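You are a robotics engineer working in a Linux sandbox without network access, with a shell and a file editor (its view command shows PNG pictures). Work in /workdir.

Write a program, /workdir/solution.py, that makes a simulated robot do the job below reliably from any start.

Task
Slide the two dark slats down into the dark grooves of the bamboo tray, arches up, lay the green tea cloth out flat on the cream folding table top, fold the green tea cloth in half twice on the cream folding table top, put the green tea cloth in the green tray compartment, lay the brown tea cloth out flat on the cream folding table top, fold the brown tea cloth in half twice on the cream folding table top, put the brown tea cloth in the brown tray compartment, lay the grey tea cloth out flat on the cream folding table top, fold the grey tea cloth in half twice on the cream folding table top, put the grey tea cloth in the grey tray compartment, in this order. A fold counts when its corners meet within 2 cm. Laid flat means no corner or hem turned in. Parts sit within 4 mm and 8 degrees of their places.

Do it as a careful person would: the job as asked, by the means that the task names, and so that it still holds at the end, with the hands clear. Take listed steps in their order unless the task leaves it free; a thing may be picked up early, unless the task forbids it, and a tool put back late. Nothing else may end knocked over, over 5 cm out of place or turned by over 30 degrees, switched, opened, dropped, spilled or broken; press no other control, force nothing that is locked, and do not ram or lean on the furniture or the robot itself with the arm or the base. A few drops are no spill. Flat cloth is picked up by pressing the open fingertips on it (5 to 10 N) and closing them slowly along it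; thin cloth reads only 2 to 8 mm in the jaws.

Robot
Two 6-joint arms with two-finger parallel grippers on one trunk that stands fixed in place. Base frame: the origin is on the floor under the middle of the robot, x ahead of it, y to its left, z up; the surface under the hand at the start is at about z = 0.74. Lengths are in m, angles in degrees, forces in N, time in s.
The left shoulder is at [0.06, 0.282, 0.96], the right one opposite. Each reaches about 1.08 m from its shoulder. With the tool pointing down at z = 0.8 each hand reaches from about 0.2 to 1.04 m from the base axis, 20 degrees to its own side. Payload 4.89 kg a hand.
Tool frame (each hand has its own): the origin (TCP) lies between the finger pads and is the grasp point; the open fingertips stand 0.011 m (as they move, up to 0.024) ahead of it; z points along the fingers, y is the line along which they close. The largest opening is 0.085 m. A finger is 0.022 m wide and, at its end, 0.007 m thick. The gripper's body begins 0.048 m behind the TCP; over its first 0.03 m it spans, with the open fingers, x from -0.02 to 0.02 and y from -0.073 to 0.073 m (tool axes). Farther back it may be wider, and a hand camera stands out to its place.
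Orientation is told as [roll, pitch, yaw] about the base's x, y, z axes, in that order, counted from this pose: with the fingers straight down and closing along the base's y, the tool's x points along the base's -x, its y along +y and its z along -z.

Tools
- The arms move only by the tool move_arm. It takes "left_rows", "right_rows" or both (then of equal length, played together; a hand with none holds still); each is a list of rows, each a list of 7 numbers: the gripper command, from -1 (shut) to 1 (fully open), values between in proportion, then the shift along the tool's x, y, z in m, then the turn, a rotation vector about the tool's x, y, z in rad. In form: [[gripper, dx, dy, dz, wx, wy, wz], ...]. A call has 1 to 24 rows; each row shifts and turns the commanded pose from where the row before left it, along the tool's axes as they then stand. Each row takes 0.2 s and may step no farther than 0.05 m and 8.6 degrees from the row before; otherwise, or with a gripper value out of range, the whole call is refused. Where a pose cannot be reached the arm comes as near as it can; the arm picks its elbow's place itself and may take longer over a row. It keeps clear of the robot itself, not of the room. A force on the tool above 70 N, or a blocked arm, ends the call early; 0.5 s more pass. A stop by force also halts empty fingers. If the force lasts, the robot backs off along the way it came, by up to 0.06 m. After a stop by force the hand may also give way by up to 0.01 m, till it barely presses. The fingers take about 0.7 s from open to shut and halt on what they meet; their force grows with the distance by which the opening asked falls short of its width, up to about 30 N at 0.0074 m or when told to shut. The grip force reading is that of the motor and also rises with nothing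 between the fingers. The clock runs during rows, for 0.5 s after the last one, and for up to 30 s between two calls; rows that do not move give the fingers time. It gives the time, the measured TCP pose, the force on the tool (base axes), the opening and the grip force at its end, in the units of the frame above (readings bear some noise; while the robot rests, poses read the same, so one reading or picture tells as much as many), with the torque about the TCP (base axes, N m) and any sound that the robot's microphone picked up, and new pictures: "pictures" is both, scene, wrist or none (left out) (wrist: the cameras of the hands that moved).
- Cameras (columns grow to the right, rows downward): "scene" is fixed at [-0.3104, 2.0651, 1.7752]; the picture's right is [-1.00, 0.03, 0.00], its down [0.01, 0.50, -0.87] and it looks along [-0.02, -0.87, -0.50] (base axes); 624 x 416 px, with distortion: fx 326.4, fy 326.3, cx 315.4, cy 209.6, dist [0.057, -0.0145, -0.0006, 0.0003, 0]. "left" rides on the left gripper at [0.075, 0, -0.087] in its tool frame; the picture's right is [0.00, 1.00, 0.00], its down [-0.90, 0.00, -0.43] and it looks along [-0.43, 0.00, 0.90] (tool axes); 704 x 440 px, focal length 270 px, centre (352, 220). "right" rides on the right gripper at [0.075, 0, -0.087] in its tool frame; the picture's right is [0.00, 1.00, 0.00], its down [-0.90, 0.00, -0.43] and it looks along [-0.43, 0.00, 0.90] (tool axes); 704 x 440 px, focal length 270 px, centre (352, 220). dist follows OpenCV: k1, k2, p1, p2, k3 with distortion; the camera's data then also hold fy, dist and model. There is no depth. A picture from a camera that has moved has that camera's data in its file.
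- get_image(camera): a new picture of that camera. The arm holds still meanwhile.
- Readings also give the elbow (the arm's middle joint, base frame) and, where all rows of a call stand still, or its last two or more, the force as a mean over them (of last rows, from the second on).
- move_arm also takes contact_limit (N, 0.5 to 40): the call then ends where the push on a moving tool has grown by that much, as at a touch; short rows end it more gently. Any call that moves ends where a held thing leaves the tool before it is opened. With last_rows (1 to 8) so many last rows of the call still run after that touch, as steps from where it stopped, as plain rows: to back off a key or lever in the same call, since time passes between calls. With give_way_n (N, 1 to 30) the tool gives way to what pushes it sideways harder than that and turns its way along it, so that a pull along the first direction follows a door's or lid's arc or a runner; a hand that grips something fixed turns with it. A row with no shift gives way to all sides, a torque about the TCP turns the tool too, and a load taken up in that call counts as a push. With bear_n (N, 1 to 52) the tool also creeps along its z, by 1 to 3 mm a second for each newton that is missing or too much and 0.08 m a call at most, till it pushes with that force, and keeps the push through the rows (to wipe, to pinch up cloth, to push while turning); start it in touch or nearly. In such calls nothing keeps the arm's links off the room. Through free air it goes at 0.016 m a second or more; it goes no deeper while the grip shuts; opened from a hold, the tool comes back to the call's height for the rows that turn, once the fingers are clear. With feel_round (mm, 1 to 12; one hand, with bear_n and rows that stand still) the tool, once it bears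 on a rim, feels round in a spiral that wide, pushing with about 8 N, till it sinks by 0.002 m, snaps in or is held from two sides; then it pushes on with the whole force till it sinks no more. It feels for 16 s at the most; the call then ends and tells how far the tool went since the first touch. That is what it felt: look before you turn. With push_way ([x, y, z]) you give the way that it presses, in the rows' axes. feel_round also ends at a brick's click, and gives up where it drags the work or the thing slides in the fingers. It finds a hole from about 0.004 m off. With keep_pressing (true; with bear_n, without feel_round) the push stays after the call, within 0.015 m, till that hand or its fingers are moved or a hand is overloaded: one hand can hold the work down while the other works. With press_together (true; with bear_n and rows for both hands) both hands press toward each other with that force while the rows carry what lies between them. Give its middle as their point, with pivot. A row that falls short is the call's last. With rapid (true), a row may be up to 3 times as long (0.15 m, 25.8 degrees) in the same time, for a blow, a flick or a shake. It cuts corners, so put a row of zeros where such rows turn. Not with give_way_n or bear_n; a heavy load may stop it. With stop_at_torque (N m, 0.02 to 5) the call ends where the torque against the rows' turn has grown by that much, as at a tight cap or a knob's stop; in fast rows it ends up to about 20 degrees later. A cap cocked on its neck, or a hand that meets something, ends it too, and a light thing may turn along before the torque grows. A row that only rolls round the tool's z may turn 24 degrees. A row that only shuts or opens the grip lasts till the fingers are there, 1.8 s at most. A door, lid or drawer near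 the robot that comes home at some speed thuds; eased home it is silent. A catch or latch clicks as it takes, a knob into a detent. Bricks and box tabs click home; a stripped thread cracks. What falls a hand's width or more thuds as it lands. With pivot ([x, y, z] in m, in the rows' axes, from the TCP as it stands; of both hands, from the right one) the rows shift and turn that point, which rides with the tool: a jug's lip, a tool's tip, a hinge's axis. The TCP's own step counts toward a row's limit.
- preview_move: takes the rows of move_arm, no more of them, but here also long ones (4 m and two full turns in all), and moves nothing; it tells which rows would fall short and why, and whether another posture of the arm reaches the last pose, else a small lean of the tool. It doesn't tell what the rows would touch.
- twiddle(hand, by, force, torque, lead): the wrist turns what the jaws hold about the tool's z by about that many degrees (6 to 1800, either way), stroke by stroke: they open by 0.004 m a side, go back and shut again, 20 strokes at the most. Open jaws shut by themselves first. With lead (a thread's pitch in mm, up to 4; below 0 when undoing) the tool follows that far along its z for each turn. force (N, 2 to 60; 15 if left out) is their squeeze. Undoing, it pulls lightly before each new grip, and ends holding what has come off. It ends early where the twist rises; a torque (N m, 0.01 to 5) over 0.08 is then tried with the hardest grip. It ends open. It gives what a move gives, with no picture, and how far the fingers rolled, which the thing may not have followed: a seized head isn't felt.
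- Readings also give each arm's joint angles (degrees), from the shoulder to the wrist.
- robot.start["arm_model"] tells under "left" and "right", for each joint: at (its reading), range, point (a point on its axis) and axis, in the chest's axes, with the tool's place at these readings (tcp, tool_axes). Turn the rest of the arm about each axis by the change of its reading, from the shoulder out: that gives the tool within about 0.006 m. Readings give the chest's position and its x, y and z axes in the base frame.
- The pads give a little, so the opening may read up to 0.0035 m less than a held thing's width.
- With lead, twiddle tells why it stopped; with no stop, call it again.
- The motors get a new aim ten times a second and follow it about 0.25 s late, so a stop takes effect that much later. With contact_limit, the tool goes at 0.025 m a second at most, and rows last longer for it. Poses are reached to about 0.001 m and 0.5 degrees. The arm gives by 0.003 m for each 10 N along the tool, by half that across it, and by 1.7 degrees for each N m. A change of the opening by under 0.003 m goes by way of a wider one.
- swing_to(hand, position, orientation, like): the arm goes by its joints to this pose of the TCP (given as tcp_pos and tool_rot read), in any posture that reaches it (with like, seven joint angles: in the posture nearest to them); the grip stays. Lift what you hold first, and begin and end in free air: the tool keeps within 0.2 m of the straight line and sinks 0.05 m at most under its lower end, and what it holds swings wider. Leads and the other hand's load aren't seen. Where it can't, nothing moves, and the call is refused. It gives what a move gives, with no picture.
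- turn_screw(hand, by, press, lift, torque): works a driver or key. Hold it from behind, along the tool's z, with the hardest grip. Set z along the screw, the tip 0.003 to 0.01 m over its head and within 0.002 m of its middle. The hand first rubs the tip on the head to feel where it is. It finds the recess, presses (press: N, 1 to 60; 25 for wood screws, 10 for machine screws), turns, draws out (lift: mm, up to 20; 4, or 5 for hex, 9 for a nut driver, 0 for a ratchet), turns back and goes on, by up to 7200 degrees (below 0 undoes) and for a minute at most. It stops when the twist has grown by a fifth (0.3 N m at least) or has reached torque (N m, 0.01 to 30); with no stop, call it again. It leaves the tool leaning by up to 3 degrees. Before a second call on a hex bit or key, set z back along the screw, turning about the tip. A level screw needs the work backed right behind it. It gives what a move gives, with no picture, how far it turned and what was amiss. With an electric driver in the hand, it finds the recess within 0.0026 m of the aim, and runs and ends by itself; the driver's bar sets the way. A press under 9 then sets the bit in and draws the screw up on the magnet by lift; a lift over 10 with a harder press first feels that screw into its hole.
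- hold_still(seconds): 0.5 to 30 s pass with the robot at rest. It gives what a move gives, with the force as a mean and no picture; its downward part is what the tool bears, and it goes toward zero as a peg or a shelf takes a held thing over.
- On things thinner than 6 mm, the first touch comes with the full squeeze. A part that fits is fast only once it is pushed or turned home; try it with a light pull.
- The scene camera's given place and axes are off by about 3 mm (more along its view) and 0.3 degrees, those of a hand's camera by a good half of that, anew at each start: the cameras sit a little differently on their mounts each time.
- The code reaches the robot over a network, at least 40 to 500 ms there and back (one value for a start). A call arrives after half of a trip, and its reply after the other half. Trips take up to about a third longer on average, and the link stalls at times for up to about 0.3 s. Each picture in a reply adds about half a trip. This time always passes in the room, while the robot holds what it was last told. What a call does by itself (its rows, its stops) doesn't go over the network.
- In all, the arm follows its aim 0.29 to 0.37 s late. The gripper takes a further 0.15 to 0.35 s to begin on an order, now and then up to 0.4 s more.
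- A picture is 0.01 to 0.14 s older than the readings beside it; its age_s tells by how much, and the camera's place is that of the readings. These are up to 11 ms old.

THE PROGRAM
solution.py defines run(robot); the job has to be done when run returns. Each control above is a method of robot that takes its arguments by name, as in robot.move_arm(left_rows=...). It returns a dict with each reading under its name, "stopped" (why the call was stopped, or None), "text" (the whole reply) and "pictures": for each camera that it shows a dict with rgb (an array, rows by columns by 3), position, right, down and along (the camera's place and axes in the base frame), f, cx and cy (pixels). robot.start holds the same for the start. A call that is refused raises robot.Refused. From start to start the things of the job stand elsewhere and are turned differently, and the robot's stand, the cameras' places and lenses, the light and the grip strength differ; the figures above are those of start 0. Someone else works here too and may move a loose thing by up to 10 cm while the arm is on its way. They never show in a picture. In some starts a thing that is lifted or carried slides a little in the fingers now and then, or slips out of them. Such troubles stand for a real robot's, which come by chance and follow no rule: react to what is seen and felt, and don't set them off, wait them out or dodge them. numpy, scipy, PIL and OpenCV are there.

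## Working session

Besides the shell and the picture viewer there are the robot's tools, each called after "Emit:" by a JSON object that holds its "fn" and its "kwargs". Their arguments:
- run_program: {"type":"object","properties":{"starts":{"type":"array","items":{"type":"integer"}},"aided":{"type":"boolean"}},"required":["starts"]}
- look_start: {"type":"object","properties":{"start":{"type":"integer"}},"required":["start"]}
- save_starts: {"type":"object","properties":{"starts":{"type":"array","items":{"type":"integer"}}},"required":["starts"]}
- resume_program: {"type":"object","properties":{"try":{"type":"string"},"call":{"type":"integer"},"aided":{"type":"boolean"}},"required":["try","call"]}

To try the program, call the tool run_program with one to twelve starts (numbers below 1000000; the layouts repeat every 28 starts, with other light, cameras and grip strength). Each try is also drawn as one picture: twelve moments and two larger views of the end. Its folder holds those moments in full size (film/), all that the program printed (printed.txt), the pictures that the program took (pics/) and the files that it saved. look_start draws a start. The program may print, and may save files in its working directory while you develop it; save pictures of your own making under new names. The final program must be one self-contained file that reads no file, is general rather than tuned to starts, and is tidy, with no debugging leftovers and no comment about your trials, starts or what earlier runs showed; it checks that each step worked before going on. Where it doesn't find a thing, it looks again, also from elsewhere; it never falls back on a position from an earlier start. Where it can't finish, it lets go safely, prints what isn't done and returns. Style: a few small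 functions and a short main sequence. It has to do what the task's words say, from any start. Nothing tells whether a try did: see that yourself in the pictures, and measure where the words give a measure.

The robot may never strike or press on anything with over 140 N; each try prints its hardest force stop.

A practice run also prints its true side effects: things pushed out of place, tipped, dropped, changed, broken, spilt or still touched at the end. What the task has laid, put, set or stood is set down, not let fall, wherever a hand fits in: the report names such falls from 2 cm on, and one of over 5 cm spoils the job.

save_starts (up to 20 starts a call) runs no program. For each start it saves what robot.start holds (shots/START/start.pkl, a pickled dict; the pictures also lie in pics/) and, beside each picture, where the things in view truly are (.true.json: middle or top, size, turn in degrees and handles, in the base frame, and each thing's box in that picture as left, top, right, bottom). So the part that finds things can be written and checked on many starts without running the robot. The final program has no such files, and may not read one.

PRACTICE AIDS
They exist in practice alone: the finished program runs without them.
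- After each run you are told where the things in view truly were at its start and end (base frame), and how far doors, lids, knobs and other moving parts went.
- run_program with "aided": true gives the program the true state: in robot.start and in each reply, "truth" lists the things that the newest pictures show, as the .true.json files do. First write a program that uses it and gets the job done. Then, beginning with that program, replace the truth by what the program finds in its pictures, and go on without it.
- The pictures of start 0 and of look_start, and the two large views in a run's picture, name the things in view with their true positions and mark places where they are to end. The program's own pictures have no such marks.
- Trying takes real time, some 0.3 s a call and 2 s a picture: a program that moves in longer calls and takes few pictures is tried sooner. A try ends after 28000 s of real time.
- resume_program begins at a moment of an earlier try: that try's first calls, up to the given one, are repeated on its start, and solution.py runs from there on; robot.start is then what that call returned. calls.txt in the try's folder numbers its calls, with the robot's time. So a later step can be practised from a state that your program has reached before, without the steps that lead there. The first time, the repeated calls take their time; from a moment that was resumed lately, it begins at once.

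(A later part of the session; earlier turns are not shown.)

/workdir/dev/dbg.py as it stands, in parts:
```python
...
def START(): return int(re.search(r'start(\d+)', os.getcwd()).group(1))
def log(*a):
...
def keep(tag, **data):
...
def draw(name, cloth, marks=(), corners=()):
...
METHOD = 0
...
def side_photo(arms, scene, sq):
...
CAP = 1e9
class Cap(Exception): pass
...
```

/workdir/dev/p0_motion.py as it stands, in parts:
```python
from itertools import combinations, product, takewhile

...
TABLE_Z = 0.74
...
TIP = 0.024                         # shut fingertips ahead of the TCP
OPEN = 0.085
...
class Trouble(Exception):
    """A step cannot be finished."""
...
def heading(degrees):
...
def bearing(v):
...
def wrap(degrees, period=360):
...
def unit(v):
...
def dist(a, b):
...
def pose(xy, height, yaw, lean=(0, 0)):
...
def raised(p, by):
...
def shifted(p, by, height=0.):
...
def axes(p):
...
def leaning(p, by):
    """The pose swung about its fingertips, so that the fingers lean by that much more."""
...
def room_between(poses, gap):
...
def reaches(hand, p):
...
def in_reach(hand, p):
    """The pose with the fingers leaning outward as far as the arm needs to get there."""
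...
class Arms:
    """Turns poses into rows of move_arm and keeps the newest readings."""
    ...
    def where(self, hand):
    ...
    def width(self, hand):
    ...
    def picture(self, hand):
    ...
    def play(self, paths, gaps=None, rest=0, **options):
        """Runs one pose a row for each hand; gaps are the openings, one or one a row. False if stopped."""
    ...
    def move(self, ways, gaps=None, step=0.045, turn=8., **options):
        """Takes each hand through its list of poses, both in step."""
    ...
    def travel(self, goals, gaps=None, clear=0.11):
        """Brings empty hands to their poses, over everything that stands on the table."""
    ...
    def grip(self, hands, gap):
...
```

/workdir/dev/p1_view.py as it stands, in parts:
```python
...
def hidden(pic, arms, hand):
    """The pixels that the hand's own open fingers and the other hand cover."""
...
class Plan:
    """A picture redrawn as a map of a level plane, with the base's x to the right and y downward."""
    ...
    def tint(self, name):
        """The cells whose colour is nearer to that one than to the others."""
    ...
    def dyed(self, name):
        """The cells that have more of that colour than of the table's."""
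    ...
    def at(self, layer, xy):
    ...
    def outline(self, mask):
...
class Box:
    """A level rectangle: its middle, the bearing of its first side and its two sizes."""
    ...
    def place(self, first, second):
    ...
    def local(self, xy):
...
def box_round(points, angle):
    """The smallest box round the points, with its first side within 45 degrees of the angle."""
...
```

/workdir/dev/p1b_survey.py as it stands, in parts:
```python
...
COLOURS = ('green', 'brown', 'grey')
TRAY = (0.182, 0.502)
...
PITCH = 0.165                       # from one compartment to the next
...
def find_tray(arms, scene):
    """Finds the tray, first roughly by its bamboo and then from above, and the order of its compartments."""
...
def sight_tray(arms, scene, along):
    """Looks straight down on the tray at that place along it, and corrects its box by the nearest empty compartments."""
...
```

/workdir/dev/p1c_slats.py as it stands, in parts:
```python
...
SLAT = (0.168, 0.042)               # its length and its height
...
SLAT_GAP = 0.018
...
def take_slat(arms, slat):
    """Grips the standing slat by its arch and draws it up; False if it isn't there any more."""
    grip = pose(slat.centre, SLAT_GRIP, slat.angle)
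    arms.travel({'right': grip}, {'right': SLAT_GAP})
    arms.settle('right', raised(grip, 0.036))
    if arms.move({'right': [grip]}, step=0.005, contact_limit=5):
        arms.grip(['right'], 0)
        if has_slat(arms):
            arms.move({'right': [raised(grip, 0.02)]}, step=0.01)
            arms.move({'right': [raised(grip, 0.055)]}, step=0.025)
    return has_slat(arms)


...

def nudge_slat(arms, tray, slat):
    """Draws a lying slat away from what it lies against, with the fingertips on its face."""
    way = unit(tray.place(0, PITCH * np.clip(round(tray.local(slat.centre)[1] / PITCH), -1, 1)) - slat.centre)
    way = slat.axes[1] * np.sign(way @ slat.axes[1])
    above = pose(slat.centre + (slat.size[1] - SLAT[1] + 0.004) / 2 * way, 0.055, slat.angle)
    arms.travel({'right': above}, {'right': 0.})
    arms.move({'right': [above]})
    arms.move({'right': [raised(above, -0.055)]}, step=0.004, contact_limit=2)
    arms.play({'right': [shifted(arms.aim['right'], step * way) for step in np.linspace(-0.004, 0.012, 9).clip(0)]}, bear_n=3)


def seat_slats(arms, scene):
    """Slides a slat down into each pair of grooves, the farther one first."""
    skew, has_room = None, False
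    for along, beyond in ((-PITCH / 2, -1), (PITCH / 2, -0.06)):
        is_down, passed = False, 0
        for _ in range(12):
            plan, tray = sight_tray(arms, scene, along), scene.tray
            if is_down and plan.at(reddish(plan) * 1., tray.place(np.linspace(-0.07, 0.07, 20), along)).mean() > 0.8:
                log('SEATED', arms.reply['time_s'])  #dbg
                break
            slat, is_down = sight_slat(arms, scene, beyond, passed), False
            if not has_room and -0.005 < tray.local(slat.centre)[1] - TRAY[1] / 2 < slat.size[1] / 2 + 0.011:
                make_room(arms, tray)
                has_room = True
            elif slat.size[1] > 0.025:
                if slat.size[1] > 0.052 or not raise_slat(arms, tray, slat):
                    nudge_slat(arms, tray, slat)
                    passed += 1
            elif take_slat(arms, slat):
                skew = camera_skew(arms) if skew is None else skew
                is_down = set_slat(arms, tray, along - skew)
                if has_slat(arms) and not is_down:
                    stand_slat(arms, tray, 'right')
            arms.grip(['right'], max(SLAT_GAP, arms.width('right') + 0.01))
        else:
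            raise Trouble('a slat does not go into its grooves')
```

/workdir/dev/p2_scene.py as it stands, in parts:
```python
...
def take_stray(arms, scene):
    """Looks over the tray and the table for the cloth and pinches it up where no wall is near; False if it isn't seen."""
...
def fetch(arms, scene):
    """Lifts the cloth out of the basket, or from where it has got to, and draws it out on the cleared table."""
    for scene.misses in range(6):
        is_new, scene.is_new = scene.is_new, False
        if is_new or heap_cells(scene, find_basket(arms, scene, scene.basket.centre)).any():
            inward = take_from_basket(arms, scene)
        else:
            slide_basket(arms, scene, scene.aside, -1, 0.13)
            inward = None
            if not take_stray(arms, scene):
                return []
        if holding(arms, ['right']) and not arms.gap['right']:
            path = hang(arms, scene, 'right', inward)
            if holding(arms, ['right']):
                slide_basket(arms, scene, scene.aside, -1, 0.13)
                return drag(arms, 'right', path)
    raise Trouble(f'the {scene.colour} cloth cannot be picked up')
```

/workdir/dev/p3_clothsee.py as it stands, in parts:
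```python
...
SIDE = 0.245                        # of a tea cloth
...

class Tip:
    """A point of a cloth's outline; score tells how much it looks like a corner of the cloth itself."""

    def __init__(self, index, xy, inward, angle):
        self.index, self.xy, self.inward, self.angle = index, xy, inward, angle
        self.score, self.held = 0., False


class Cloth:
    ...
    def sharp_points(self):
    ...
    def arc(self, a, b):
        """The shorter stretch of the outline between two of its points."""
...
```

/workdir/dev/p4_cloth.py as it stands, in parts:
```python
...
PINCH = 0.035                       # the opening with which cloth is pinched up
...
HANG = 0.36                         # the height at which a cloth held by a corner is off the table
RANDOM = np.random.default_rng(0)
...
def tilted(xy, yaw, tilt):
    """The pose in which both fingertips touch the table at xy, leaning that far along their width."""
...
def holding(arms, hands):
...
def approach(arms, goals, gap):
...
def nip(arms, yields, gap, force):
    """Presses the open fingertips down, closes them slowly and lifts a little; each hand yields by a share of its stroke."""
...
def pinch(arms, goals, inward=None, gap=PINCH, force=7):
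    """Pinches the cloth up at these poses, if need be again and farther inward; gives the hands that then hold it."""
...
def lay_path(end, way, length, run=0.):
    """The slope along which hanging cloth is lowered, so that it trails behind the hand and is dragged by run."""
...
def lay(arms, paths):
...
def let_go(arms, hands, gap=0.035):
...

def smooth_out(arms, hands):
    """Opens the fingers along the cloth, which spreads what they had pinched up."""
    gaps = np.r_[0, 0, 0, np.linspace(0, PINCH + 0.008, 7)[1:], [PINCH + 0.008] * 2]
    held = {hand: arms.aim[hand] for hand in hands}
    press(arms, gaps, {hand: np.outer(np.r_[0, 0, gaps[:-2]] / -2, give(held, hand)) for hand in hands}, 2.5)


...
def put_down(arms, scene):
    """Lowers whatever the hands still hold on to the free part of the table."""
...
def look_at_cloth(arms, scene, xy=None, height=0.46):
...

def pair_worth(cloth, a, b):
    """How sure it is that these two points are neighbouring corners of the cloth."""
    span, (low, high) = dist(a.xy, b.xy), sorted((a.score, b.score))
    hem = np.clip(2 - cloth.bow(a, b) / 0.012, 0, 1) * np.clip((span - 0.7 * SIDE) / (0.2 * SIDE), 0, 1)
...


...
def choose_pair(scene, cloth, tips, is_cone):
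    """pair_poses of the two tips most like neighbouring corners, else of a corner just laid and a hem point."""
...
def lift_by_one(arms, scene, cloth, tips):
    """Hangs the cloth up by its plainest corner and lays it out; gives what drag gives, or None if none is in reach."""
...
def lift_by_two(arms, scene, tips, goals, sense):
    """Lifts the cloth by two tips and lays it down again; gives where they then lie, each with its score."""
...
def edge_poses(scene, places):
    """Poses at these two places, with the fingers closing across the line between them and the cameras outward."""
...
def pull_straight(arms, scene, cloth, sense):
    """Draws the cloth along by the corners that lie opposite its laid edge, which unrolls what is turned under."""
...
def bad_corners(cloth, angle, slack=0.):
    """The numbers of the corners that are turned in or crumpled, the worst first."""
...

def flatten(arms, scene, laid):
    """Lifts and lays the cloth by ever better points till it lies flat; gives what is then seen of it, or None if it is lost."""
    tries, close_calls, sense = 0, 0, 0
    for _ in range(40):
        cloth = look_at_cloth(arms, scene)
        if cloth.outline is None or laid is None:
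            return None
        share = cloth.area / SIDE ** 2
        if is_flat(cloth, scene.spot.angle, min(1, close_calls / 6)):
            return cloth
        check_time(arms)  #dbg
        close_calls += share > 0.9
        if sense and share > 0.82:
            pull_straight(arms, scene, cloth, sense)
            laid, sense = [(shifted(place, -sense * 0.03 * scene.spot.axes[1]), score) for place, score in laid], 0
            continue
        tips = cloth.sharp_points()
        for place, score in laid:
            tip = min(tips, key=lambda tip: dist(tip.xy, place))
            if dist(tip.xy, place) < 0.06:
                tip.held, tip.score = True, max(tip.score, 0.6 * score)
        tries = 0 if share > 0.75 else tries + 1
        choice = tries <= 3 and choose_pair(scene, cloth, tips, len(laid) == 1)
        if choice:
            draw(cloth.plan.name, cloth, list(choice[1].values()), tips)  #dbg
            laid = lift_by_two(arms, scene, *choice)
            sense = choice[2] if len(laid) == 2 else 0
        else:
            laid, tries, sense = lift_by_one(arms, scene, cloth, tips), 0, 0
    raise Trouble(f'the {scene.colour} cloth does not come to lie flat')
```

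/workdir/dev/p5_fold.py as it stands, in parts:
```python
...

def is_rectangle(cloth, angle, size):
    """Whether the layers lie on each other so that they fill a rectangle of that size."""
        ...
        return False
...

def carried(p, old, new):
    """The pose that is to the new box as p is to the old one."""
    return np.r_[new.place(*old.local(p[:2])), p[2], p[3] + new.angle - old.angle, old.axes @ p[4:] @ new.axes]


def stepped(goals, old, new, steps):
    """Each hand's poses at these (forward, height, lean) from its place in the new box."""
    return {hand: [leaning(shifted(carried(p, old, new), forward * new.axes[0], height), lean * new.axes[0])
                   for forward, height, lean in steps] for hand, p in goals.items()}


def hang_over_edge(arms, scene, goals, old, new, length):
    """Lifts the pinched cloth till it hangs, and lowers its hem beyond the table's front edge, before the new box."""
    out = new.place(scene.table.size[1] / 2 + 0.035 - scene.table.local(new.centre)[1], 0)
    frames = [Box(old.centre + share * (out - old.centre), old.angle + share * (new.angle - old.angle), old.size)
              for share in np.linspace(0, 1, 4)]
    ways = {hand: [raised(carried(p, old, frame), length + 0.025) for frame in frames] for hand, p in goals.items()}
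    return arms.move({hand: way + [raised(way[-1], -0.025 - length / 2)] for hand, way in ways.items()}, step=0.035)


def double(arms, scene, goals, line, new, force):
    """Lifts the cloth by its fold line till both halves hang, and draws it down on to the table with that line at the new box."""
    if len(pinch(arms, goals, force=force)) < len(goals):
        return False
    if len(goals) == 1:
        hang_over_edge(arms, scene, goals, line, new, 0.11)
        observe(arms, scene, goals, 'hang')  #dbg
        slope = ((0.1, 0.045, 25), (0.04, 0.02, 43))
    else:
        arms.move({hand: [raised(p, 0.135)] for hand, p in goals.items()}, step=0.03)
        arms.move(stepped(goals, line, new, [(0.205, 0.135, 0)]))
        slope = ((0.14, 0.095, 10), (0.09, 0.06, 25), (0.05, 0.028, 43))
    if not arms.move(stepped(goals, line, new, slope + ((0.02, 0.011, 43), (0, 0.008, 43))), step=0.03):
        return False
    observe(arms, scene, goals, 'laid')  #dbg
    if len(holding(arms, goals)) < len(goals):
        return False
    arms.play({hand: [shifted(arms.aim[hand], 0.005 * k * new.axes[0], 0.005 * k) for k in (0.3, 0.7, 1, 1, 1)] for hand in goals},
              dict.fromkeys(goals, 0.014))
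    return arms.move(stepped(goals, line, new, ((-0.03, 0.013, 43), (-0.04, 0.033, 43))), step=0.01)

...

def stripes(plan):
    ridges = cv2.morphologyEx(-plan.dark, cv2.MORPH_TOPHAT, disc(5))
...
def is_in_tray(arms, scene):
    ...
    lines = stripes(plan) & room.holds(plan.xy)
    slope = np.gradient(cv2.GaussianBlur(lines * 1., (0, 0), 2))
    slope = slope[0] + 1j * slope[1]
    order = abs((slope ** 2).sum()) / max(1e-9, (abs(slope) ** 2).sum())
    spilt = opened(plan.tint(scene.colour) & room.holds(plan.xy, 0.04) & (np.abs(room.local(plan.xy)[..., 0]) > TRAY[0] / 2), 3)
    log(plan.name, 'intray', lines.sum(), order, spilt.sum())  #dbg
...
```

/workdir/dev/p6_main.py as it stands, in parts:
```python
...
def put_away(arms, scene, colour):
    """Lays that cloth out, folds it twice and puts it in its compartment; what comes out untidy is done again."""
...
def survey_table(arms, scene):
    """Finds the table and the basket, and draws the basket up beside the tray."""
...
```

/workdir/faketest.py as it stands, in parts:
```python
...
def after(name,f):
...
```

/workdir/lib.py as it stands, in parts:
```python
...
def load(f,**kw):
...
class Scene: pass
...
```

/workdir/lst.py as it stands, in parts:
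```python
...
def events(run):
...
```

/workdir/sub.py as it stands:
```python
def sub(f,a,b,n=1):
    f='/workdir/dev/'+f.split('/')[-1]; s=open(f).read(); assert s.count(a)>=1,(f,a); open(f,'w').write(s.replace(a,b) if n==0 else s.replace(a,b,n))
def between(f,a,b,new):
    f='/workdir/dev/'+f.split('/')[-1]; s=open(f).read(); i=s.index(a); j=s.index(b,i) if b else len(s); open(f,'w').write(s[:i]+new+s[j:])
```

```bash
cd /workdir; python3 - <<'E'
from sub import *
between('p5_fold.py','def carried(','def stripes(','''def carried(p, old, new):
    """The pose that is to the new box as p is to the old one."""
    return np.r_[new.place(*old.local(p[:2])), p[2], p[3] + new.angle - old.angle, old.axes @ p[4:] @ new.axes]


def stepped(goals, old, new, steps):
    """Each hand's poses at these (distance, height, lean) along the new box, from its place in it."""
    return {hand: [leaning(shifted(carried(p, old, new), along * new.axes[0], height), lean * new.axes[0])
                   for along, height, lean in steps] for hand, p in goals.items()}


def lay_doubled(arms, goals, line, new, slope, gap):
    """Lifts the pinched fold line till both halves hang, and draws them down the slope till the line is at the new box."""
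    along, height, lean = slope[0]
    ways = {hand: [] for hand in goals}
    for share in np.linspace(0, 1, 4):
        frame = Box(line.centre + share * (new.place(along, 0) - line.centre), line.angle + share * (new.angle - line.angle), line.size)
        for hand, way in stepped(goals, line, frame, [(0, height, share * lean)]).items():
            ways[hand] += way
    if not (arms.move(ways, step=0.035) and arms.move(stepped(goals, line, new, slope[1:]), step=0.03)):
        return False
    if len(holding(arms, goals)) < 2:
        return False
    arms.play({hand: [shifted(arms.aim[hand], 0.36 * gap * k * new.axes[0], 0.36 * gap * k) for k in (0.3, 0.7, 1, 1, 1)]
               for hand in goals}, dict.fromkeys(goals, gap))
    return arms.move(stepped(goals, line, new, ((-0.03, 0.013, 43), (-0.04, 0.033, 43))), step=0.01)


def fold_first(arms, scene, cloth):
    """Doubles the flat cloth between the middles of its left and right hems; gives the strip if it is neat."""
    corners = cloth.corners(scene.spot.angle)[1]
    hems = {'right': cloth.arc(corners[0], corners[3]), 'left': cloth.arc(corners[1], corners[2])}
    middles = {hand: hem[np.argmin(np.abs(np.linalg.norm(hem - hem[0], axis=1) - np.linalg.norm(hem - hem[-1], axis=1)))]
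               for hand, hem in hems.items()}
    along = unit(middles['left'] - middles['right'])
    line = Box((middles['left'] + middles['right']) / 2, bearing(along) - 90, (SIDE, SIDE))
    new = Box(scene.spot.place(-0.01, 0.105), scene.spot.angle - 90, line.size)
    goals = edge_poses(scene, {'right': middles['right'] + 0.014 * along, 'left': middles['left'] - 0.014 * along})
    if goals: draw(cloth.plan.name, cloth, list(goals.values()))  #dbg
    if not goals:
        lift_by_one(arms, scene, cloth, cloth.sharp_points())
    elif len(pinch(arms, goals)) == 2 and lay_doubled(arms, goals, line, new, FIRST_SLOPE, 0.014):
        strip = look_at_cloth(arms, scene, new.place(0.065, 0), 0.36)
        return strip if is_rectangle(strip, scene.spot.angle, (SIDE, SIDE / 2)) else None
    put_down(arms, scene)


def pinch_layers(arms, goals):
    """Pinches up both layers of the strip; if only the upper one comes, spreads it again and tries once more."""
    for is_last in (False, True):
        if len(pinch(arms, goals, gap=0.042, force=10)) < 2:
            return False
        if is_last or arms.width('left') + arms.width('right') > 0.0047:
            return True
        arms.move({hand: [raised(p, 0.006)] for hand, p in goals.items()}, step=0.01)
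        smooth_out(arms, goals, 0.046)


def fold_second(arms, scene, strip):
    """Doubles the strip across its middle, with the left hand leaning away from the right; gives the square if it is neat."""
    box, corners = strip.corners(scene.spot.angle)
    line = Box(np.mean([tip.xy for tip in corners], 0), bearing(corners[1].xy + corners[2].xy - corners[0].xy - corners[3].xy), box.size)
    row = line.place(0, np.arange(-0.1, 0.1, 0.001))
    row = row[strip.plan.at(strip.depth, row) > 0.009]
    line.centre = row.mean(0)
    for lean in range(6, 40, 2):
        goals = {'right': tilted(row[5], line.angle + 90, 0), 'left': tilted(row[-1], line.angle - 90, lean)}
        if room_between(goals, 0.042) > 0.017:
            break
    draw(strip.plan.name, strip, list(goals.values())); log('room', lean, [reaches(h, p) for h, p in goals.items()])  #dbg
    new = Box(scene.spot.place(-0.115, 0.04), scene.spot.angle, line.size) if METHOD else Box(scene.spot.place(-0.06, 0.105), scene.spot.angle - 90, line.size)
    scene.fold = new
    if pinch_layers(arms, goals) and lay_doubled(arms, goals, line, new, SECOND_SLOPE, 0.018):
        return look_at_square(arms, scene)
    put_down(arms, scene)


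def look_at_square(arms, scene):
    square = look_at_cloth(arms, scene, scene.fold.place(0.065, 0), 0.28)
    side_photo(arms, scene, square)  #dbg
    return square if is_rectangle(square, scene.spot.angle, (SIDE / 2, SIDE / 2)) else None


def take_folded(arms, scene, square):
    """Pins the folded cloth with one finger and scoops up its last fold with the other; True if all layers are held."""
    arms.travel({'left': scene.park['left']})
    with suppress(Trouble):
        sight_tray(arms, scene, scene.places[scene.colour])
    for gap in SCOOPS:
        arms.travel({'left': scene.park['left']})
        box = box_round(square.outline, scene.fold.angle)
        row = box.place(np.arange(-0.1, 0.1, 0.001), 0)
        edge = row[square.plan.at(square.depth, row) > 0.0005][0]
        goal = pose(edge + (gap / 2 - 0.004) * box.axes[0], 0.003, box.angle - 90, 5 * box.axes[0])
        draw(square.plan.name, square, [goal]); log('scoop', gap)  #dbg
        approach(arms, {'right': goal}, gap)
        nip(arms, {'right': 0.5 * box.axes[0]}, gap, 8)
        if 0.0027 < arms.width('right') < 0.0055:
            return arms.move({'right': [raised(arms.aim['right'], 0.15)]}, step=0.03)
        low = raised(arms.aim['right'], -0.018)
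        arms.move({'right': [low]}, step=0.01)
        arms.play({'right': [shifted(low, -share * gap / 2 * box.axes[0]) for share in (0, 0, 0.25, 0.5, 0.75, 1)]},
                  {'right': gap * np.array([0.25, 0.5, 0.75, 1, 1, 1])})
        square = look_at_square(arms, scene)
        if not square:
            break
    return False


def put_in_tray(arms, scene):
    """Draws the hanging square over the tray's rim into its compartment, with the fingers trailing."""
    tray, along = scene.tray, scene.places[scene.colour]
    path = [pose(tray.place(across, along), height, tray.angle - 90, lean * tray.axes[0]) for across, height, lean in
            ((0.125, 0.15, 0), (0.08, 0.11, 7), (0.025, 0.07, 13), (-0.02, 0.038, 20), (-0.037, 0.024, 20), (-0.035, 0.016, 20))]
    if lay(arms, {'right': path}) and holding(arms, ['right']):
        let_go(arms, ['right'], 0.018)
        arms.move({'right': [shifted(path[-1], -0.015 * tray.axes[0], 0.02)]}, step=0.01)
    put_down(arms, scene)


''')
sub('p5_fold.py','''def is_rectangle(''','''# The fingertips' way down with a hanging fold: distance from its end, height and lean.
FIRST_SLOPE = ((0.205, 0.135, 0), (0.14, 0.095, 10), (0.09, 0.06, 25), (0.05, 0.028, 43), (0.02, 0.011, 43), (0, 0.008, 43))
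SECOND_SLOPE = ((0.215, 0.135, 25), (0.15, 0.095, 28), (0.095, 0.06, 35), (0.05, 0.028, 43), (0.02, 0.012, 43), (0, 0.009, 43))


def is_rectangle(''')
sub('p0_motion.py','from itertools','from contextlib import suppress\nfrom itertools')
sub('p4_cloth.py','''def smooth_out(arms, hands):
    """Opens the fingers along the cloth, which spreads what they had pinched up."""
    gaps = np.r_[0, 0, 0, np.linspace(0, PINCH + 0.008, 7)[1:], [PINCH + 0.008] * 2]''','''def smooth_out(arms, hands, gap=PINCH + 0.008):
    """Opens the fingers along the cloth, which spreads what they had pinched up."""
    gaps = np.r_[0, 0, 0, np.linspace(0, gap, 7)[1:], gap, gap]''')
E
python3 - <<'E'
exec(open('/workdir/lib.py').read())
seen={}
for f in sorted(glob.glob('/workdir/runs/0[12][901]_start*/*.scene')):
    k=f.split('/')[-2]
    if k in seen: continue
    seen[k]=pickle.load(open(f,'rb'))['spot']
for k,s in list(seen.items()):
    spot=Box(s['centre'],s['angle'],s['size'])
    line=Box(spot.place(-0.01,0.04),spot.angle,(.25,.125))
    for lean in range(6,40,2):
        goals={'right':tilted(line.place(0,-0.049),line.angle+90,0),'left':tilted(line.place(0,0.054),line.angle-90,lean)}
        if room_between(goals,0.042)>0.017: break
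    out=[]
    for new in (Box(spot.place(-0.115,0.04),spot.angle,line.size),Box(spot.place(-0.06,0.105),spot.angle-90,line.size)):
        W=stepped(goals,line,new,SECOND_SLOPE+((-0.04,0.033,43),))
        out.append([int(max(np.linalg.norm(in_reach(h,W[h][i])[3:]-W[h][i][3:]) for h in W)) for i in range(7)])
        out.append(round(min(room_between({h:W[h][i] for h in W},0.018) for i in range(7))*1000))
    print(k,(np.array([[1,1],[-1,1]])@spot.centre/2**.5).round(3),lean,reaches('right',raised(goals['right'],0.135)),out)
E
```

```text
010_start0 [ 0.717 -0.424] 12 False [[22, 0, 0, 0, 0, 0, 0], 19, [0, 0, 0, 0, 0, 0, 0], -35]
010_start10 [ 0.706 -0.424] 12 False [[17, 0, 0, 0, 0, 0, 0], 19, [0, 0, 0, 0, 0, 0, 0], -34]
010_start11 [ 0.711 -0.324] 12 False [[16, 0, 0, 0, 0, 0, 0], 19, [0, 0, 0, 0, 0, 0, 2], -51]
010_start13 [ 0.699 -0.424] 12 False [[13, 0, 0, 0, 0, 0, 0], 19, [0, 0, 0, 0, 0, 0, 0], -34]
010_start14 [ 0.762 -0.324] 12 False [[31, 8, 0, 0, 0, 0, 0], 19, [2, 1, 3, 6, 9, 11, 14], -53]
010_start18 [ 0.716 -0.374] 12 False [[19, 0, 0, 0, 0, 0, 0], 19, [0, 0, 0, 0, 0, 0, 0], -44]
010_start21 [ 0.709 -0.324] 12 False [[16, 0, 0, 0, 0, 0, 0], 19, [0, 0, 0, 0, 0, 0, 1], -51]
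010_start26 [ 0.704 -0.424] 12 False [[16, 0, 0, 0, 0, 0, 0], 19, [0, 0, 0, 0, 0, 0, 0], -34]
010_start3 [ 0.701 -0.374] 12 False [[13, 0, 0, 0, 0, 0, 0], 19, [0, 0, 0, 0, 0, 0, 0], -43]
010_start5 [ 0.753 -0.424] 12 False [[30, 7, 0, 0, 0, 0, 0], 19, [1, 0, 0, 0, 1, 2, 3], -38]
010_start7 [ 0.708 -0.424] 12 False [[18, 0, 0, 0, 0, 0, 0], 19, [0, 0, 0, 0, 0, 0, 0], -34]
010_start8 [ 0.71  -0.424] 12 False [[17, 0, 0, 0, 0, 0, 0], 19, [0, 0, 0, 0, 0, 0, 0], -35]
011_start5 [ 0.753 -0.424] 12 False [[30, 7, 0, 0, 0, 0, 0], 19, [1, 0, 0, 0, 1, 2, 3], -38]
019_start213 [ 0.563 -0.44 ] 12 True [[0, 0, 0, 0, 0, 0, 0], 19, [0, 0, 0, 0, 0, 0, 0], -12]
019_start214 [ 0.569 -0.392] 12 True [[0, 0, 0, 0, 0, 0, 0], 19, [0, 0, 0, 0, 0, 0, 0], -25]
019_start215 [ 0.569 -0.444] 12 True [[0, 0, 0, 0, 0, 0, 0], 19, [0, 0, 0, 0, 0, 0, 0], -11]
019_start216 [ 0.557 -0.343] 12 True [[0, 0, 0, 0, 0, 0, 0], 19, [0, 0, 0, 0, 0, 0, 0], -34]
019_start217 [ 0.566 -0.341] 12 True [[0, 0, 0, 0, 0, 0, 0], 19, [0, 0, 0, 0, 0, 0, 0], -38]
019_start218 [ 0.563 -0.437] 12 True [[0, 0, 0, 0, 0, 0, 0], 19, [0, 0, 0, 0, 0, 0, 0], -11]
019_start219 [ 0.566 -0.44 ] 12 True [[0, 0, 0, 0, 0, 0, 0], 19, [0, 0, 0, 0, 0, 0, 0], -12]
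019_start220 [ 0.567 -0.339] 12 True [[0, 0, 0, 0, 0, 0, 0], 19, [0, 0, 0, 0, 0, 0, 0], -38]
019_start221 [ 0.566 -0.439] 12 True [[0, 0, 0, 0, 0, 0, 0], 19, [0, 0, 0, 0, 0, 0, 0], -12]
019_start222 [ 0.561 -0.445] 12 True [[0, 0, 0, 0, 0, 0, 0], 19, [0, 0, 0, 0, 0, 0, 0], -9]
019_start223 [ 0.61  -0.443] 12 True [[0, 0, 0, 0, 0, 0, 0], 19, [0, 0, 0, 0, 0, 0, 0], -19]
019_start224 [ 0.571 -0.442] 12 True [[0, 0, 0, 0, 0, 0, 0], 19, [0, 0, 0, 0, 0, 0, 0], -13]
020_start225 [ 0.56  -0.341] 12 True [[0, 0, 0, 0, 0, 0, 0], 19, [0, 0, 0, 0, 0, 0, 0], -37]
020_start226 [ 0.56 -0.39] 12 True [[0, 0, 0, 0, 0, 0, 0], 19, [0, 0, 0, 0, 0, 0, 0], -24]
020_start227 [ 0.561 -0.395] 12 True [[0, 0, 0, 0, 0, 0, 0], 19, [0, 0, 0, 0, 0, 0, 0], -21]
020_start228 [ 0.562 -0.441] 12 True [[0, 0, 0, 0, 0, 0, 0], 19, [0, 0, 0, 0, 0, 0, 0], -11]
020_start229 [ 0.608 -0.443] 12 True [[0, 0, 0, 0, 0, 0, 0], 19, [0, 0, 0, 0, 0, 0, 0], -18]
020_start230 [ 0.56  -0.444] 12 True [[0, 0, 0, 0, 0, 0, 0], 19, [0, 0, 0, 0, 0, 0, 0], -11]
020_start231 [ 0.567 -0.438] 12 True [[0, 0, 0, 0, 0, 0, 0], 19, [0, 0, 0, 0, 0, 0, 0], -12]
020_start232 [ 0.567 -0.441] 12 True [[0, 0, 0, 0, 0, 0, 0], 19, [0, 0, 0, 0, 0, 0, 0], -12]
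020_start233 [ 0.619 -0.39 ] 12 True [[0, 0, 0, 0, 0, 0, 0], 19, [0, 0, 0, 0, 0, 0, 0], -31]
020_start234 [ 0.56  -0.437] 12 True [[0, 0, 0, 0, 0, 0, 0], 19, [0, 0, 0, 0, 0, 0, 0], -12]
020_start235 [ 0.57  -0.344] 12 True [[0, 0, 0, 0, 0, 0, 0], 19, [0, 0, 0, 0, 0, 0, 0], -37]
020_start236 [ 0.571 -0.387] 12 True [[0, 0, 0, 0, 0, 0, 0], 19, [0, 0, 0, 0, 0, 0, 0], -26]
021_start237 [ 0.56  -0.439] 12 True [[0, 0, 0, 0, 0, 0, 0], 19, [0, 0, 0, 0, 0, 0, 0], -13]
021_start238 [ 0.621 -0.337] 12 True [[0, 0, 0, 0, 0, 0, 0], 19, [0, 0, 0, 0, 0, 0, 0], -44]
021_start239 [ 0.572 -0.44 ] 12 True [[0, 0, 0, 0, 0, 0, 0], 19, [0, 0, 0, 0, 0, 0, 0], -13]
021_start240 [ 0.572 -0.44 ] 12 True [[0, 0, 0, 0, 0, 0, 0], 19, [0, 0, 0, 0, 0, 0, 0], -13]
021_start241 [ 0.564 -0.441] 12 True [[0, 0, 0, 0, 0, 0, 0], 19, [0, 0, 0, 0, 0, 0, 0], -11]
021_start242 [ 0.572 -0.393] 12 True [[0, 0, 0, 0, 0, 0, 0], 19, [0, 0, 0, 0, 0, 0, 0], -23]
021_start243 [ 0.571 -0.439] 12 True [[0, 0, 0, 0, 0, 0, 0], 19, [0, 0, 0, 0, 0, 0, 0], -14]
021_start244 [ 0.558 -0.339] 12 True [[0, 0, 0, 0, 0, 0, 0], 19, [0, 0, 0, 0, 0, 0, 0], -37]
021_start245 [ 0.564 -0.343] 12 True [[0, 0, 0, 0, 0, 0, 0], 19, [0, 0, 0, 0, 0, 0, 0], -36]
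021_start246 [ 0.561 -0.442] 12 True [[0, 0, 0, 0, 0, 0, 0], 19, [0, 0, 0, 0, 0, 0, 0], -10]
021_start247 [ 0.565 -0.44 ] 12 True [[0, 0, 0, 0, 0, 0, 0], 19, [0, 0, 0, 0, 0, 0, 0], -13]
021_start248 [ 0.568 -0.34 ] 12 True [[0, 0, 0, 0, 0, 0, 0], 19, [0, 0, 0, 0, 0, 0, 0], -37]
```

```bash
cd /workdir; python3 - <<'E'
exec(open('/workdir/lib.py').read())
seen={}
for f in sorted(glob.glob('/workdir/runs/0[12][901]_start2*/*.scene')):
    k=int(f.split('/')[-2][9:])%28
    if k in seen: continue
    seen[k]=pickle.load(open(f,'rb'))
for k,s in sorted(seen.items()):
    sc=Scene()
    for n in ('table','basket','spot','shelf'): setattr(sc,n,Box(s[n]['centre'],s[n]['angle'],s[n]['size']))
    spot=sc.spot; out=[]
    for v in (-0.13,-0.09):
        us=[u for u in np.arange(-0.05,0.12,0.005) if edge_poses(sc,{'right':spot.place(u,v),'left':spot.place(u,v+0.217)})]
        out.append(round(max(us),3))
    line=Box(spot.place(0.01,0),spot.angle,(.25,.25)); goals=edge_poses(sc,{'right':line.place(0,-0.108),'left':line.place(0,0.108)})
    if goals:
        p=raised(goals['right'],0.135); out+= [goals['right'][4:].round(), (in_reach('right',p)-p)[4:].round()]
    print(k,(np.array([[1,1],[-1,1]])@spot.centre/2**.5).round(3),*out)
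E
python3 - <<'E'
import sys; sys.path.insert(0,'/workdir')
import lst,off,glob,numpy as np,pickle
for e in lst.events('021')+lst.events('020'):
    f=glob.glob('/workdir/runs/'+e['flat']+'*.pkl')[0]; cl=off.load(f)[0]; s=pickle.load(open(f[:-4]+'.scene','rb'))['spot']
    spot=off.S.Box(s['centre'],s['angle'],s['size']); b=off.S.box_round(cl.outline,spot.angle)
    print((spot.local(b.centre)*1000).round(),round(b.angle-spot.angle),end='; ')
E
```

```text
0 [ 0.571 -0.442] 0.085 0.085 [ 0. -0.] [0. 0.]
1 [ 0.56  -0.341] 0.1 0.1 [ 0. -0.] [0. 0.]
2 [ 0.56 -0.39] 0.095 0.1 [ 0. -0.] [0. 0.]
3 [ 0.561 -0.395] 0.095 0.1 [ 0. -0.] [0. 0.]
4 [ 0.562 -0.441] 0.09 0.095 [ 0. -0.] [0. 0.]
5 [ 0.608 -0.443] 0.045 0.05 [ 0. -0.] [1. 1.]
6 [ 0.56  -0.444] 0.095 0.095 [ 0. -0.] [0. 0.]
7 [ 0.567 -0.438] 0.085 0.09 [ 0. -0.] [0. 0.]
8 [ 0.567 -0.441] 0.085 0.09 [ 0. -0.] [0. 0.]
9 [ 0.619 -0.39 ] 0.04 0.04 [ 0. -0.] [1. 1.]
10 [ 0.56  -0.437] 0.095 0.095 [ 0. -0.] [0. 0.]
11 [ 0.57  -0.344] 0.09 0.09 [ 0. -0.] [0. 0.]
12 [ 0.571 -0.387] 0.085 0.085 [ 0. -0.] [0. 0.]
13 [ 0.56  -0.439] 0.095 0.095 [ 0. -0.] [0. 0.]
14 [ 0.621 -0.337] 0.035 0.035 [ 0. -0.] [0. 0.]
15 [ 0.572 -0.44 ] 0.08 0.085 [ 0. -0.] [0. 0.]
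16 [ 0.572 -0.44 ] 0.08 0.085 [ 0. -0.] [0. 0.]
17 [ 0.563 -0.44 ] 0.09 0.095 [ 0. -0.] [0. 0.]
18 [ 0.569 -0.392] 0.09 0.09 [ 0. -0.] [0. 0.]
19 [ 0.569 -0.444] 0.085 0.09 [ 0. -0.] [0. 0.]
20 [ 0.557 -0.343] 0.1 0.1 [ 0. -0.] [0. 0.]
[-1. 39.] -1; [ 5. 41.] 3; [ 2. 14.] -5; [-7.  9.] -1; [  1. -42.] 4; [-0. 45.] 2; [ 9. 50.] -2; [-0.  7.] 0; [ 6. 49.] -3; [-18.  49.] 1; [-11.  38.] 5; [13. 49.] -3; [ 2. 10.] -1; [-12.  42.] 1; [-9. 42.] -1; [-6. 47.] -3; [-14.  40.] 4; [-16.  38.] 2; [11. 39.] 0; [-18.  30.] 5; [10. 49.] 0; [-9. 45.] 1; [-15.  44.] -1; [-2. 45.] 0; [-1.  6.] 0; [ 7. 49.] -4; [ 1. 44.] 0; [-5.  0.] 2; [-8. 37.] -2; [ 3. 47.] 0; [ 1. 36.] -2; [11. 42.] -4; [ 1. 37.] -6; [-8. 42.] 0; [ 4. 41.] 0; [2. 9.] -3; [-4. 53.] 0; [ 1. 10.] -4; [ 2. 43.] -1; [ 0. 14.] -4; [-15.  37.] 5; [-16.  46.] 1; [-6.  1.] 2; [ 2. 38.] -6; [-8. 41.] 0; [-7. 23.] 0; [13. 39.] -5; [14. 45.] 0; Traceback (most recent call last):
  File "<stdin>", line 9, in <module>
KeyError: 'shelf'
```

```bash
cd /workdir; python3 - <<'E'
from sub import *
sub('p5_fold.py','''    """Doubles the flat cloth between the middles of its left and right hems; gives the strip if it is neat."""
    corners = cloth.corners(scene.spot.angle)[1]
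''','''    """Doubles the flat cloth across its stripes, between the middles of two hems; gives the strip if it is neat."""
    across = np.degrees(np.angle(grain(cloth.stripes * (cloth.depth > 0.008)))) / 2
    is_turned = abs(wrap(across - scene.spot.angle, 180)) > 45
    log('class', is_turned, METHOD); is_turned &= not METHOD  #dbg
    corners = cloth.corners(scene.spot.angle + 90 * is_turned)[1]
''')
sub('p5_fold.py','''    new = Box(scene.spot.place(-0.115, 0.04), scene.spot.angle, line.size) if METHOD else Box(scene.spot.place(-0.06, 0.105), scene.spot.angle - 90, line.size)
    scene.fold = new
''','''    new = Box(scene.spot.place(-0.115, 0.04), scene.spot.angle, line.size)
''')
sub('p5_fold.py','scene.fold.place(0.065, 0)','scene.spot.place(-0.05, 0.04)')
sub('p5_fold.py','scene.fold.angle','scene.spot.angle')
sub('p5_fold.py','''    slope = np.gradient(cv2.GaussianBlur(lines * 1., (0, 0), 2))
    slope = slope[0] + 1j * slope[1]
    order = abs((slope ** 2).sum()) / max(1e-9, (abs(slope) ** 2).sum())
''','''    order = abs(grain(lines))
''')
sub('p3_clothsee.py','''class Tip:''','''def grain(lines):
    """A complex number: its size, up to 1, tells how parallel the lines are; its angle is twice the bearing across them."""
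    down, right = np.gradient(cv2.GaussianBlur(lines * 1., (0, 0), 2))
    slope = right + 1j * down
    return (slope ** 2).sum() / max(1e-9, (abs(slope) ** 2).sum())


class Tip:''')

# snags
sub('p4_cloth.py','''def pair_worth(''','''def is_caught(arms, scene, hand):
    """Whether the cloth shows at the same open fingertip from two different places."""
    other, share = 'left' if hand == 'right' else 'right', 1.
    for aside in (0.15, -0.15):
        goal = pose(scene.spot.place(0.18 if hand == 'left' else -0.17, aside - 0.05), HANG, scene.park[hand][3])
        arms.travel({hand: goal, other: scene.park[other]}, {hand: OPEN})
        here, pic = arms.where(hand), arms.picture(hand)
        plan = Plan(pic, hidden(pic, arms, hand), here, 0.08, here[2] - TABLE_Z + 0.005)
        keep('caught', pic=pic)  #dbg
        cells = plan.dyed(scene.colour) & plan.tint(scene.colour)
        tips = [here[:2] + side * 0.046 * heading(here[3] + 90) for side in (1, -1)]
        share = np.minimum(share, [cells[np.linalg.norm(plan.xy - tip, axis=2) < 0.02].mean() for tip in tips])
    log('caught?', hand, share)  #dbg
    return share.max() > 0.12


def free_fingers(arms, scene):
    """Where the cloth has caught on a finger: lays it down, holds it with the other hand and draws that finger up."""
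    goals = {'right': tilted(scene.spot.place(-0.02, -0.06), scene.spot.angle + 90, 0),
             'left': tilted(scene.spot.place(-0.02, 0.06), scene.spot.angle - 90, 9)}
    for hand, other, side in (('left', 'right', 1), ('right', 'left', -1)):
        if is_caught(arms, scene, hand):
            log('CAUGHT', hand)  #dbg
            arms.grip([hand], 0.01)
            lay(arms, {hand: lay_path(raised(goals[hand], 0.01), side * scene.spot.axes[1], 0.25)})
            pinch(arms, {other: goals[other]}, gap=0.045, force=10)
            arms.move({hand: [raised(goals[hand], HANG)]}, step=0.025)
            put_down(arms, scene)


def pair_worth(''')
between('p4_cloth.py','def flatten(',None,'''def flatten(arms, scene, laid):
    """Lifts and lays the cloth by ever better points till it lies flat; gives what is then seen of it, or None if it is lost."""
    tries, close_calls, sense = 0, 0, 0
    for _ in range(50):
        cloth = look_at_cloth(arms, scene)
        if cloth.outline is None or laid is None:
            return None
        share = cloth.area / SIDE ** 2
        if is_flat(cloth, scene.spot.angle, min(1, close_calls / 6)):
            return cloth
        check_time(arms)  #dbg
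        close_calls += share > 0.9
        if sense and share > 0.82:
            pull_straight(arms, scene, cloth, sense)
            laid, sense = [(shifted(place, -sense * 0.03 * scene.spot.axes[1]), score) for place, score in laid], 0
            continue
        tips = rate_tips(scene, cloth, laid, share > 0.85 and close_calls > 5 and RANDOM.random() < 0.6)
        tries = 0 if share > 0.75 else tries + 1
        choice = tries <= 3 and choose_pair(scene, cloth, tips, len(laid) == 1)
        if choice:
            draw(cloth.plan.name, cloth, list(choice[1].values()), tips)  #dbg
            laid = lift_by_two(arms, scene, *choice)
            sense = choice[2] if len(laid) == 2 else 0
        else:
            laid, tries, sense = lift_by_one(arms, scene, cloth, tips), 0, 0
        if not laid:
            free_fingers(arms, scene)
    raise Trouble(f'the {scene.colour} cloth does not come to lie flat')
''')
sub('p4_cloth.py','''def flatten(''','''def rate_tips(scene, cloth, laid, is_stuck):
    """The tips to choose from, with those just laid marked; where a corner stays bad, the four corners favour it."""
    tips = cloth.corners(scene.spot.angle)[1] if is_stuck else cloth.sharp_points()
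    if is_stuck:
        log('STUCK')  #dbg
        bad = bad_corners(cloth, scene.spot.angle, 1)
        for k, tip in enumerate(tips):
            tip.score, tip.inward = RANDOM.uniform(0.6, 1) + (k in bad), bearing(cloth.outline.mean(0) - tip.xy)
    for place, score in laid:
        tip = min(tips, key=lambda tip: dist(tip.xy, place))
        if dist(tip.xy, place) < 0.06:
            tip.held, tip.score = True, max(tip.score, 0.6 * score)
    return tips


def flatten(''')
sub('p2_scene.py','''            if not take_stray(arms, scene):
                return []
''','''            free_fingers(arms, scene)
            if not take_stray(arms, scene):
                return []
''')
# slats
sub('p1c_slats.py',"arms.travel({'right': grip}, {'right': SLAT_GAP})","arms.travel({'right': grip}, {'right': max(SLAT_GAP, 2 * slat.size[1] - 0.004)})")
between('p1c_slats.py','def nudge_slat','def seat_slats','''def nudge_slat(arms, tray, slat):
    """Draws a lying slat away from what it lies against, with the fingertips on its face."""
    along = tray.local(slat.centre)[1]
    free = PITCH * round(along / PITCH) if along < TRAY[1] / 2 - 0.01 else TRAY[1] / 2 + SLAT[1] / 2 + 0.011
    way = slat.axes[1] * np.sign((free - along) * tray.axes[1] @ slat.axes[1])
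    above = pose(slat.centre + (slat.size[1] - SLAT[1] + 0.004) / 2 * way, 0.055, slat.angle)
    arms.travel({'right': above}, {'right': 0.})
    arms.move({'right': [above]})
    arms.move({'right': [raised(above, -0.055)]}, step=0.004, contact_limit=2)
    steps = np.linspace(-0.3, 1, 9).clip(0) * min(0.012, abs(free - along) + 0.002)
    arms.play({'right': [shifted(arms.aim['right'], step * way) for step in steps]}, bear_n=3)


''')
E
cat > dev/e18.py <<'E'

ORDER = list(range(249, 261))

def run(robot):
    global CAP, METHOD, is_in_tray, is_flat, SCOOPS, check_time, is_rectangle
    A = Arms(robot); sc = Scene(); n = ORDER.index(START()) if START() in ORDER else 1
    log(time.ctime()); t0 = time.time()
    def check_time(arms):
        if time.time() - t0 > 56 * 60: raise Cap()
    real, flat, rect = is_in_tray, is_flat, is_rectangle
    is_in_tray = lambda *a: real(*a) or True
    is_flat = lambda cloth, angle, slack: flat(cloth, angle, min(1, 0.3 + 2 * slack))
    is_rectangle = lambda cloth, angle, size: rect(cloth, angle, size) or (size[0] < 0.2 and cloth.outline is not None and cloth.area < 0.35 * SIDE ** 2)
    find_tray(A, sc)
    try:
        seat_slats(A, sc)
        survey_table(A, sc)
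        for k, colour in enumerate(COLOURS):
            METHOD = (n + k) % 2; SCOOPS = ((0.035, 0.027, 0.035), (0.027, 0.035, 0.027))[(n // 2 + k) % 2]
            log('VARIANT', METHOD, SCOOPS[0])
            if time.time() - t0 < 46 * 60: put_away(A, sc, colour)
    except (Cap, Trouble) as e:
        log('END', repr(e)); print(repr(e))
    log(time.ctime())
E
./build.sh dev/e18.py; cat faketest.py; python3 - <<'E'
exec(open('/workdir/lib.py').read())
# is_caught geometry on the snagged pictures
class A: pass
for k in ('010','011','012','013','016','018'):
    d=pickle.load(open(glob.glob(f'/workdir/runs/021_start242/k{k}*.pkl')[0],'rb')); pic=d['pic']; cov=np.unpackbits(d['cov']).reshape(440,704)
    y=pic['right']; z=0.9*pic['along']-0.43*pic['down']; x=np.cross(y,z)
    tip=pic['position']-0.075*x+(0.087+TIP)*z
    plan=Plan(pic,cov,tip,0.08,tip[2]-TABLE_Z+0.005)
    cells=plan.dyed('green')&plan.tint('green')
    print(k,[round(cells[np.linalg.norm(plan.xy-(tip[:2]+s*0.046*y[:2]),axis=2)<0.02].mean(),2) for s in (1,-1)])
E
```

```text
import sys; sys.path.insert(0,'/workdir')
import fake, solution as S, numpy as np, cv2, os, re
st=int(sys.argv[1])
R=fake.Fake(st); T=R.start['truth']
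tr=[t for t in T if 'tray' in t['name']]
bk=[t for t in T if t['name']=='brown tea cloth'][0]
ty=[t for t in T if t['name'].endswith('tray')][0]
tray=S.Box(ty.get('centre',ty.get('top')),45,S.TRAY)
W={'basket':S.Box(bk.get('centre',bk.get('top')),45,S.BASKET),'cloth':None,'sc':None,'n':0,'in':[]}
h=.1225
SH={'kite':[(-.045,-.21),(-.1,-.11),(.045,.12),(.07,-.16)],'tri':[(-h,-h),(-h,h),(h,-h)],'near':[(-h,-h),(-h,h),(.07,h),(h,.07),(h,-h)],'flat':[(-h,-h),(-h,h),(h,h),(h,-h)],
    'half':[(-h+.01,-.02),(-h+.01,.105),(h+.01,.105),(h+.01,-.02)],'quarter':[(-.12,0),(-.12,.12),(0,.12),(0,0)]}
COL={'green':(42,62,48),'brown':(72,49,41),'grey':(74,78,87)}
front=W['basket'].place(0,0.28)
def pic(p):
    im=np.full((440,704,3),50,np.uint8)
    q=lambda B,pts,z:[S.project(p,np.array([[*B.place(*x),z] for x in pts])).astype(np.int32)]
    rect=lambda a,b,u=0,v=0:[(u-a,v-b),(u-a,v+b),(u+a,v+b),(u+a,v-b)]
    F=S.Box(front,45,(1,1))
    for u in np.arange(-.6,.6,.05):
        for v in np.arange(-.665,0,.05):
            if (np.array([*F.place(u,v),.74])-p['position'])@p['along']>0.1: cv2.fillPoly(im,q(F,rect(.026,.025,u,v),.74),(160,160,160))
    if (np.array([*tray.centre,.74])-p['position'])@p['along']>0.15:
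        cv2.fillPoly(im,q(tray,rect(.091,.251),.747),(170,140,87))
        for v,c in((.165,'green'),(0,'brown'),(-.165,'grey')):
            cv2.fillPoly(im,q(tray,rect(.0725,.0675,0,v),.747),COL[c])
            if c in W['in']:
                for k in(-.04,.012): cv2.fillPoly(im,q(tray,rect(.06,.002,0,v+k),.747),(150,150,150))
    B=W['basket']; cv2.fillPoly(im,q(B,rect(.0775,.26),.775),(62,85,112))
    for v,c in((.17,'green'),(0,'brown'),(-.17,'grey')):
        if c not in W['in'] and not (W['cloth'] and W['sc'].colour==c): cv2.fillPoly(im,q(B,rect(.06,.06,0,v),.76),COL[c])
    if W['cloth']:
        B=W['sc'].spot; m=cv2.fillPoly(np.zeros((440,704),np.uint8),q(B,SH[W['cloth']],.742),1); c=np.zeros_like(im); c[:]=COL[W['sc'].colour]
        for v in np.linspace(-.104,.104,5): cv2.fillPoly(c,q(B,rect(.125,.002,0,v),.742),(150,150,150))
        im[m>0]=c[m>0]
    return im
R.pic=pic
def after(name,f):
    g=getattr(S,name)
    def w(*a,**k):
        r=g(*a,**k); W['sc']=a[1]; f(*a); return r
    setattr(S,name,w)
g0=S.find_basket
def fb(A,sc,xy):
    if sc.basket: W['basket']=sc.basket
    return g0(A,sc,xy)
S.find_basket=fb
after('fetch',lambda *a:W.update(cloth='kite'))
after('lift_by_one',lambda *a:W.update(cloth='kite'))
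after('lift_by_two',lambda *a:W.update(cloth={'kite':'tri','tri':'near','near':'flat','flat':'flat'}[W['cloth']]))
after('double',lambda *a:W.update(cloth={'flat':'half','half':'quarter'}[W['cloth']]))
after('fold_over',lambda *a:W.update(cloth='quarter'))
after('put_in_tray',lambda *a:(W.update(cloth=None),W['in'].append(a[1].colour)))
S.seat_slats=lambda *a:None
w0=R.move_arm
def mv(**k):
    r=w0(**k)
    if W['cloth']=='quarter' and r['right_width']<0.003: r['right_width']=0.003
    return r
R.move_arm=mv
S.run(R)
010 [np.float64(0.0), np.float64(0.0)]
011 [np.float64(0.0), np.float64(0.31)]
012 [np.float64(0.17), np.float64(0.33)]
013 [np.float64(0.0), np.float64(0.29)]
016 [np.float64(0.04), np.float64(0.3)]
018 [np.float64(0.17), np.float64(0.28)]
```

```bash
cd /workdir; python3 - <<'E'
s=open('faketest.py').read()
s=s.replace("r=g(*a,**k); W['sc']=a[1]; f(*a); return r","r=g(*a,**k); W['sc']=a[1] if hasattr(a[1],'spot') else W['sc']; f(*a); return r")
s=s.replace("after('double',","after('lay_doubled',").replace("after('fold_over',lambda *a:W.update(cloth='quarter'))\n","")
s=s.replace("if W['cloth']=='quarter' and r['right_width']<0.003: r['right_width']=0.003","if W['cloth'] in ('quarter','half') and r['right_width']<0.003: r['right_width']=0.003")
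s=s.replace("S.run(R)","""if len(sys.argv)>2:
    ic=S.is_caught; S.is_caught=lambda *a: ic(*a) or True
    ff=S.fold_first
    def f1(A,sc,c): S.free_fingers(A,sc); return ff(A,sc,c)
    S.fold_first=f1
S.run(R)""")
open('faketest.py','w').write(s)
E
mkdir -p /tmp/f/000_start249; cd /tmp/f/000_start249; rm -f *; time python3 /workdir/faketest.py 5 x; grep -c . log.txt; grep -n 'ROOM\|STOP\|class\|CAUGHT\|PLACED\|END\|FOLDED' log.txt | cut -c1-170 | head -40
```

```text
587
112:CAUGHT left
130:CAUGHT right
144:class True 0
181:FOLDED True True 318.8
201:PLACED 347.9
304:CAUGHT left
322:CAUGHT right
336:class True 1
373:FOLDED True True 654.3
393:PLACED 683.8
497:CAUGHT left
515:CAUGHT right
529:class True 0
566:FOLDED True True 996.9
586:PLACED 1028.2
real	0m20.371s
user	0m19.898s
sys	0m0.889s
```

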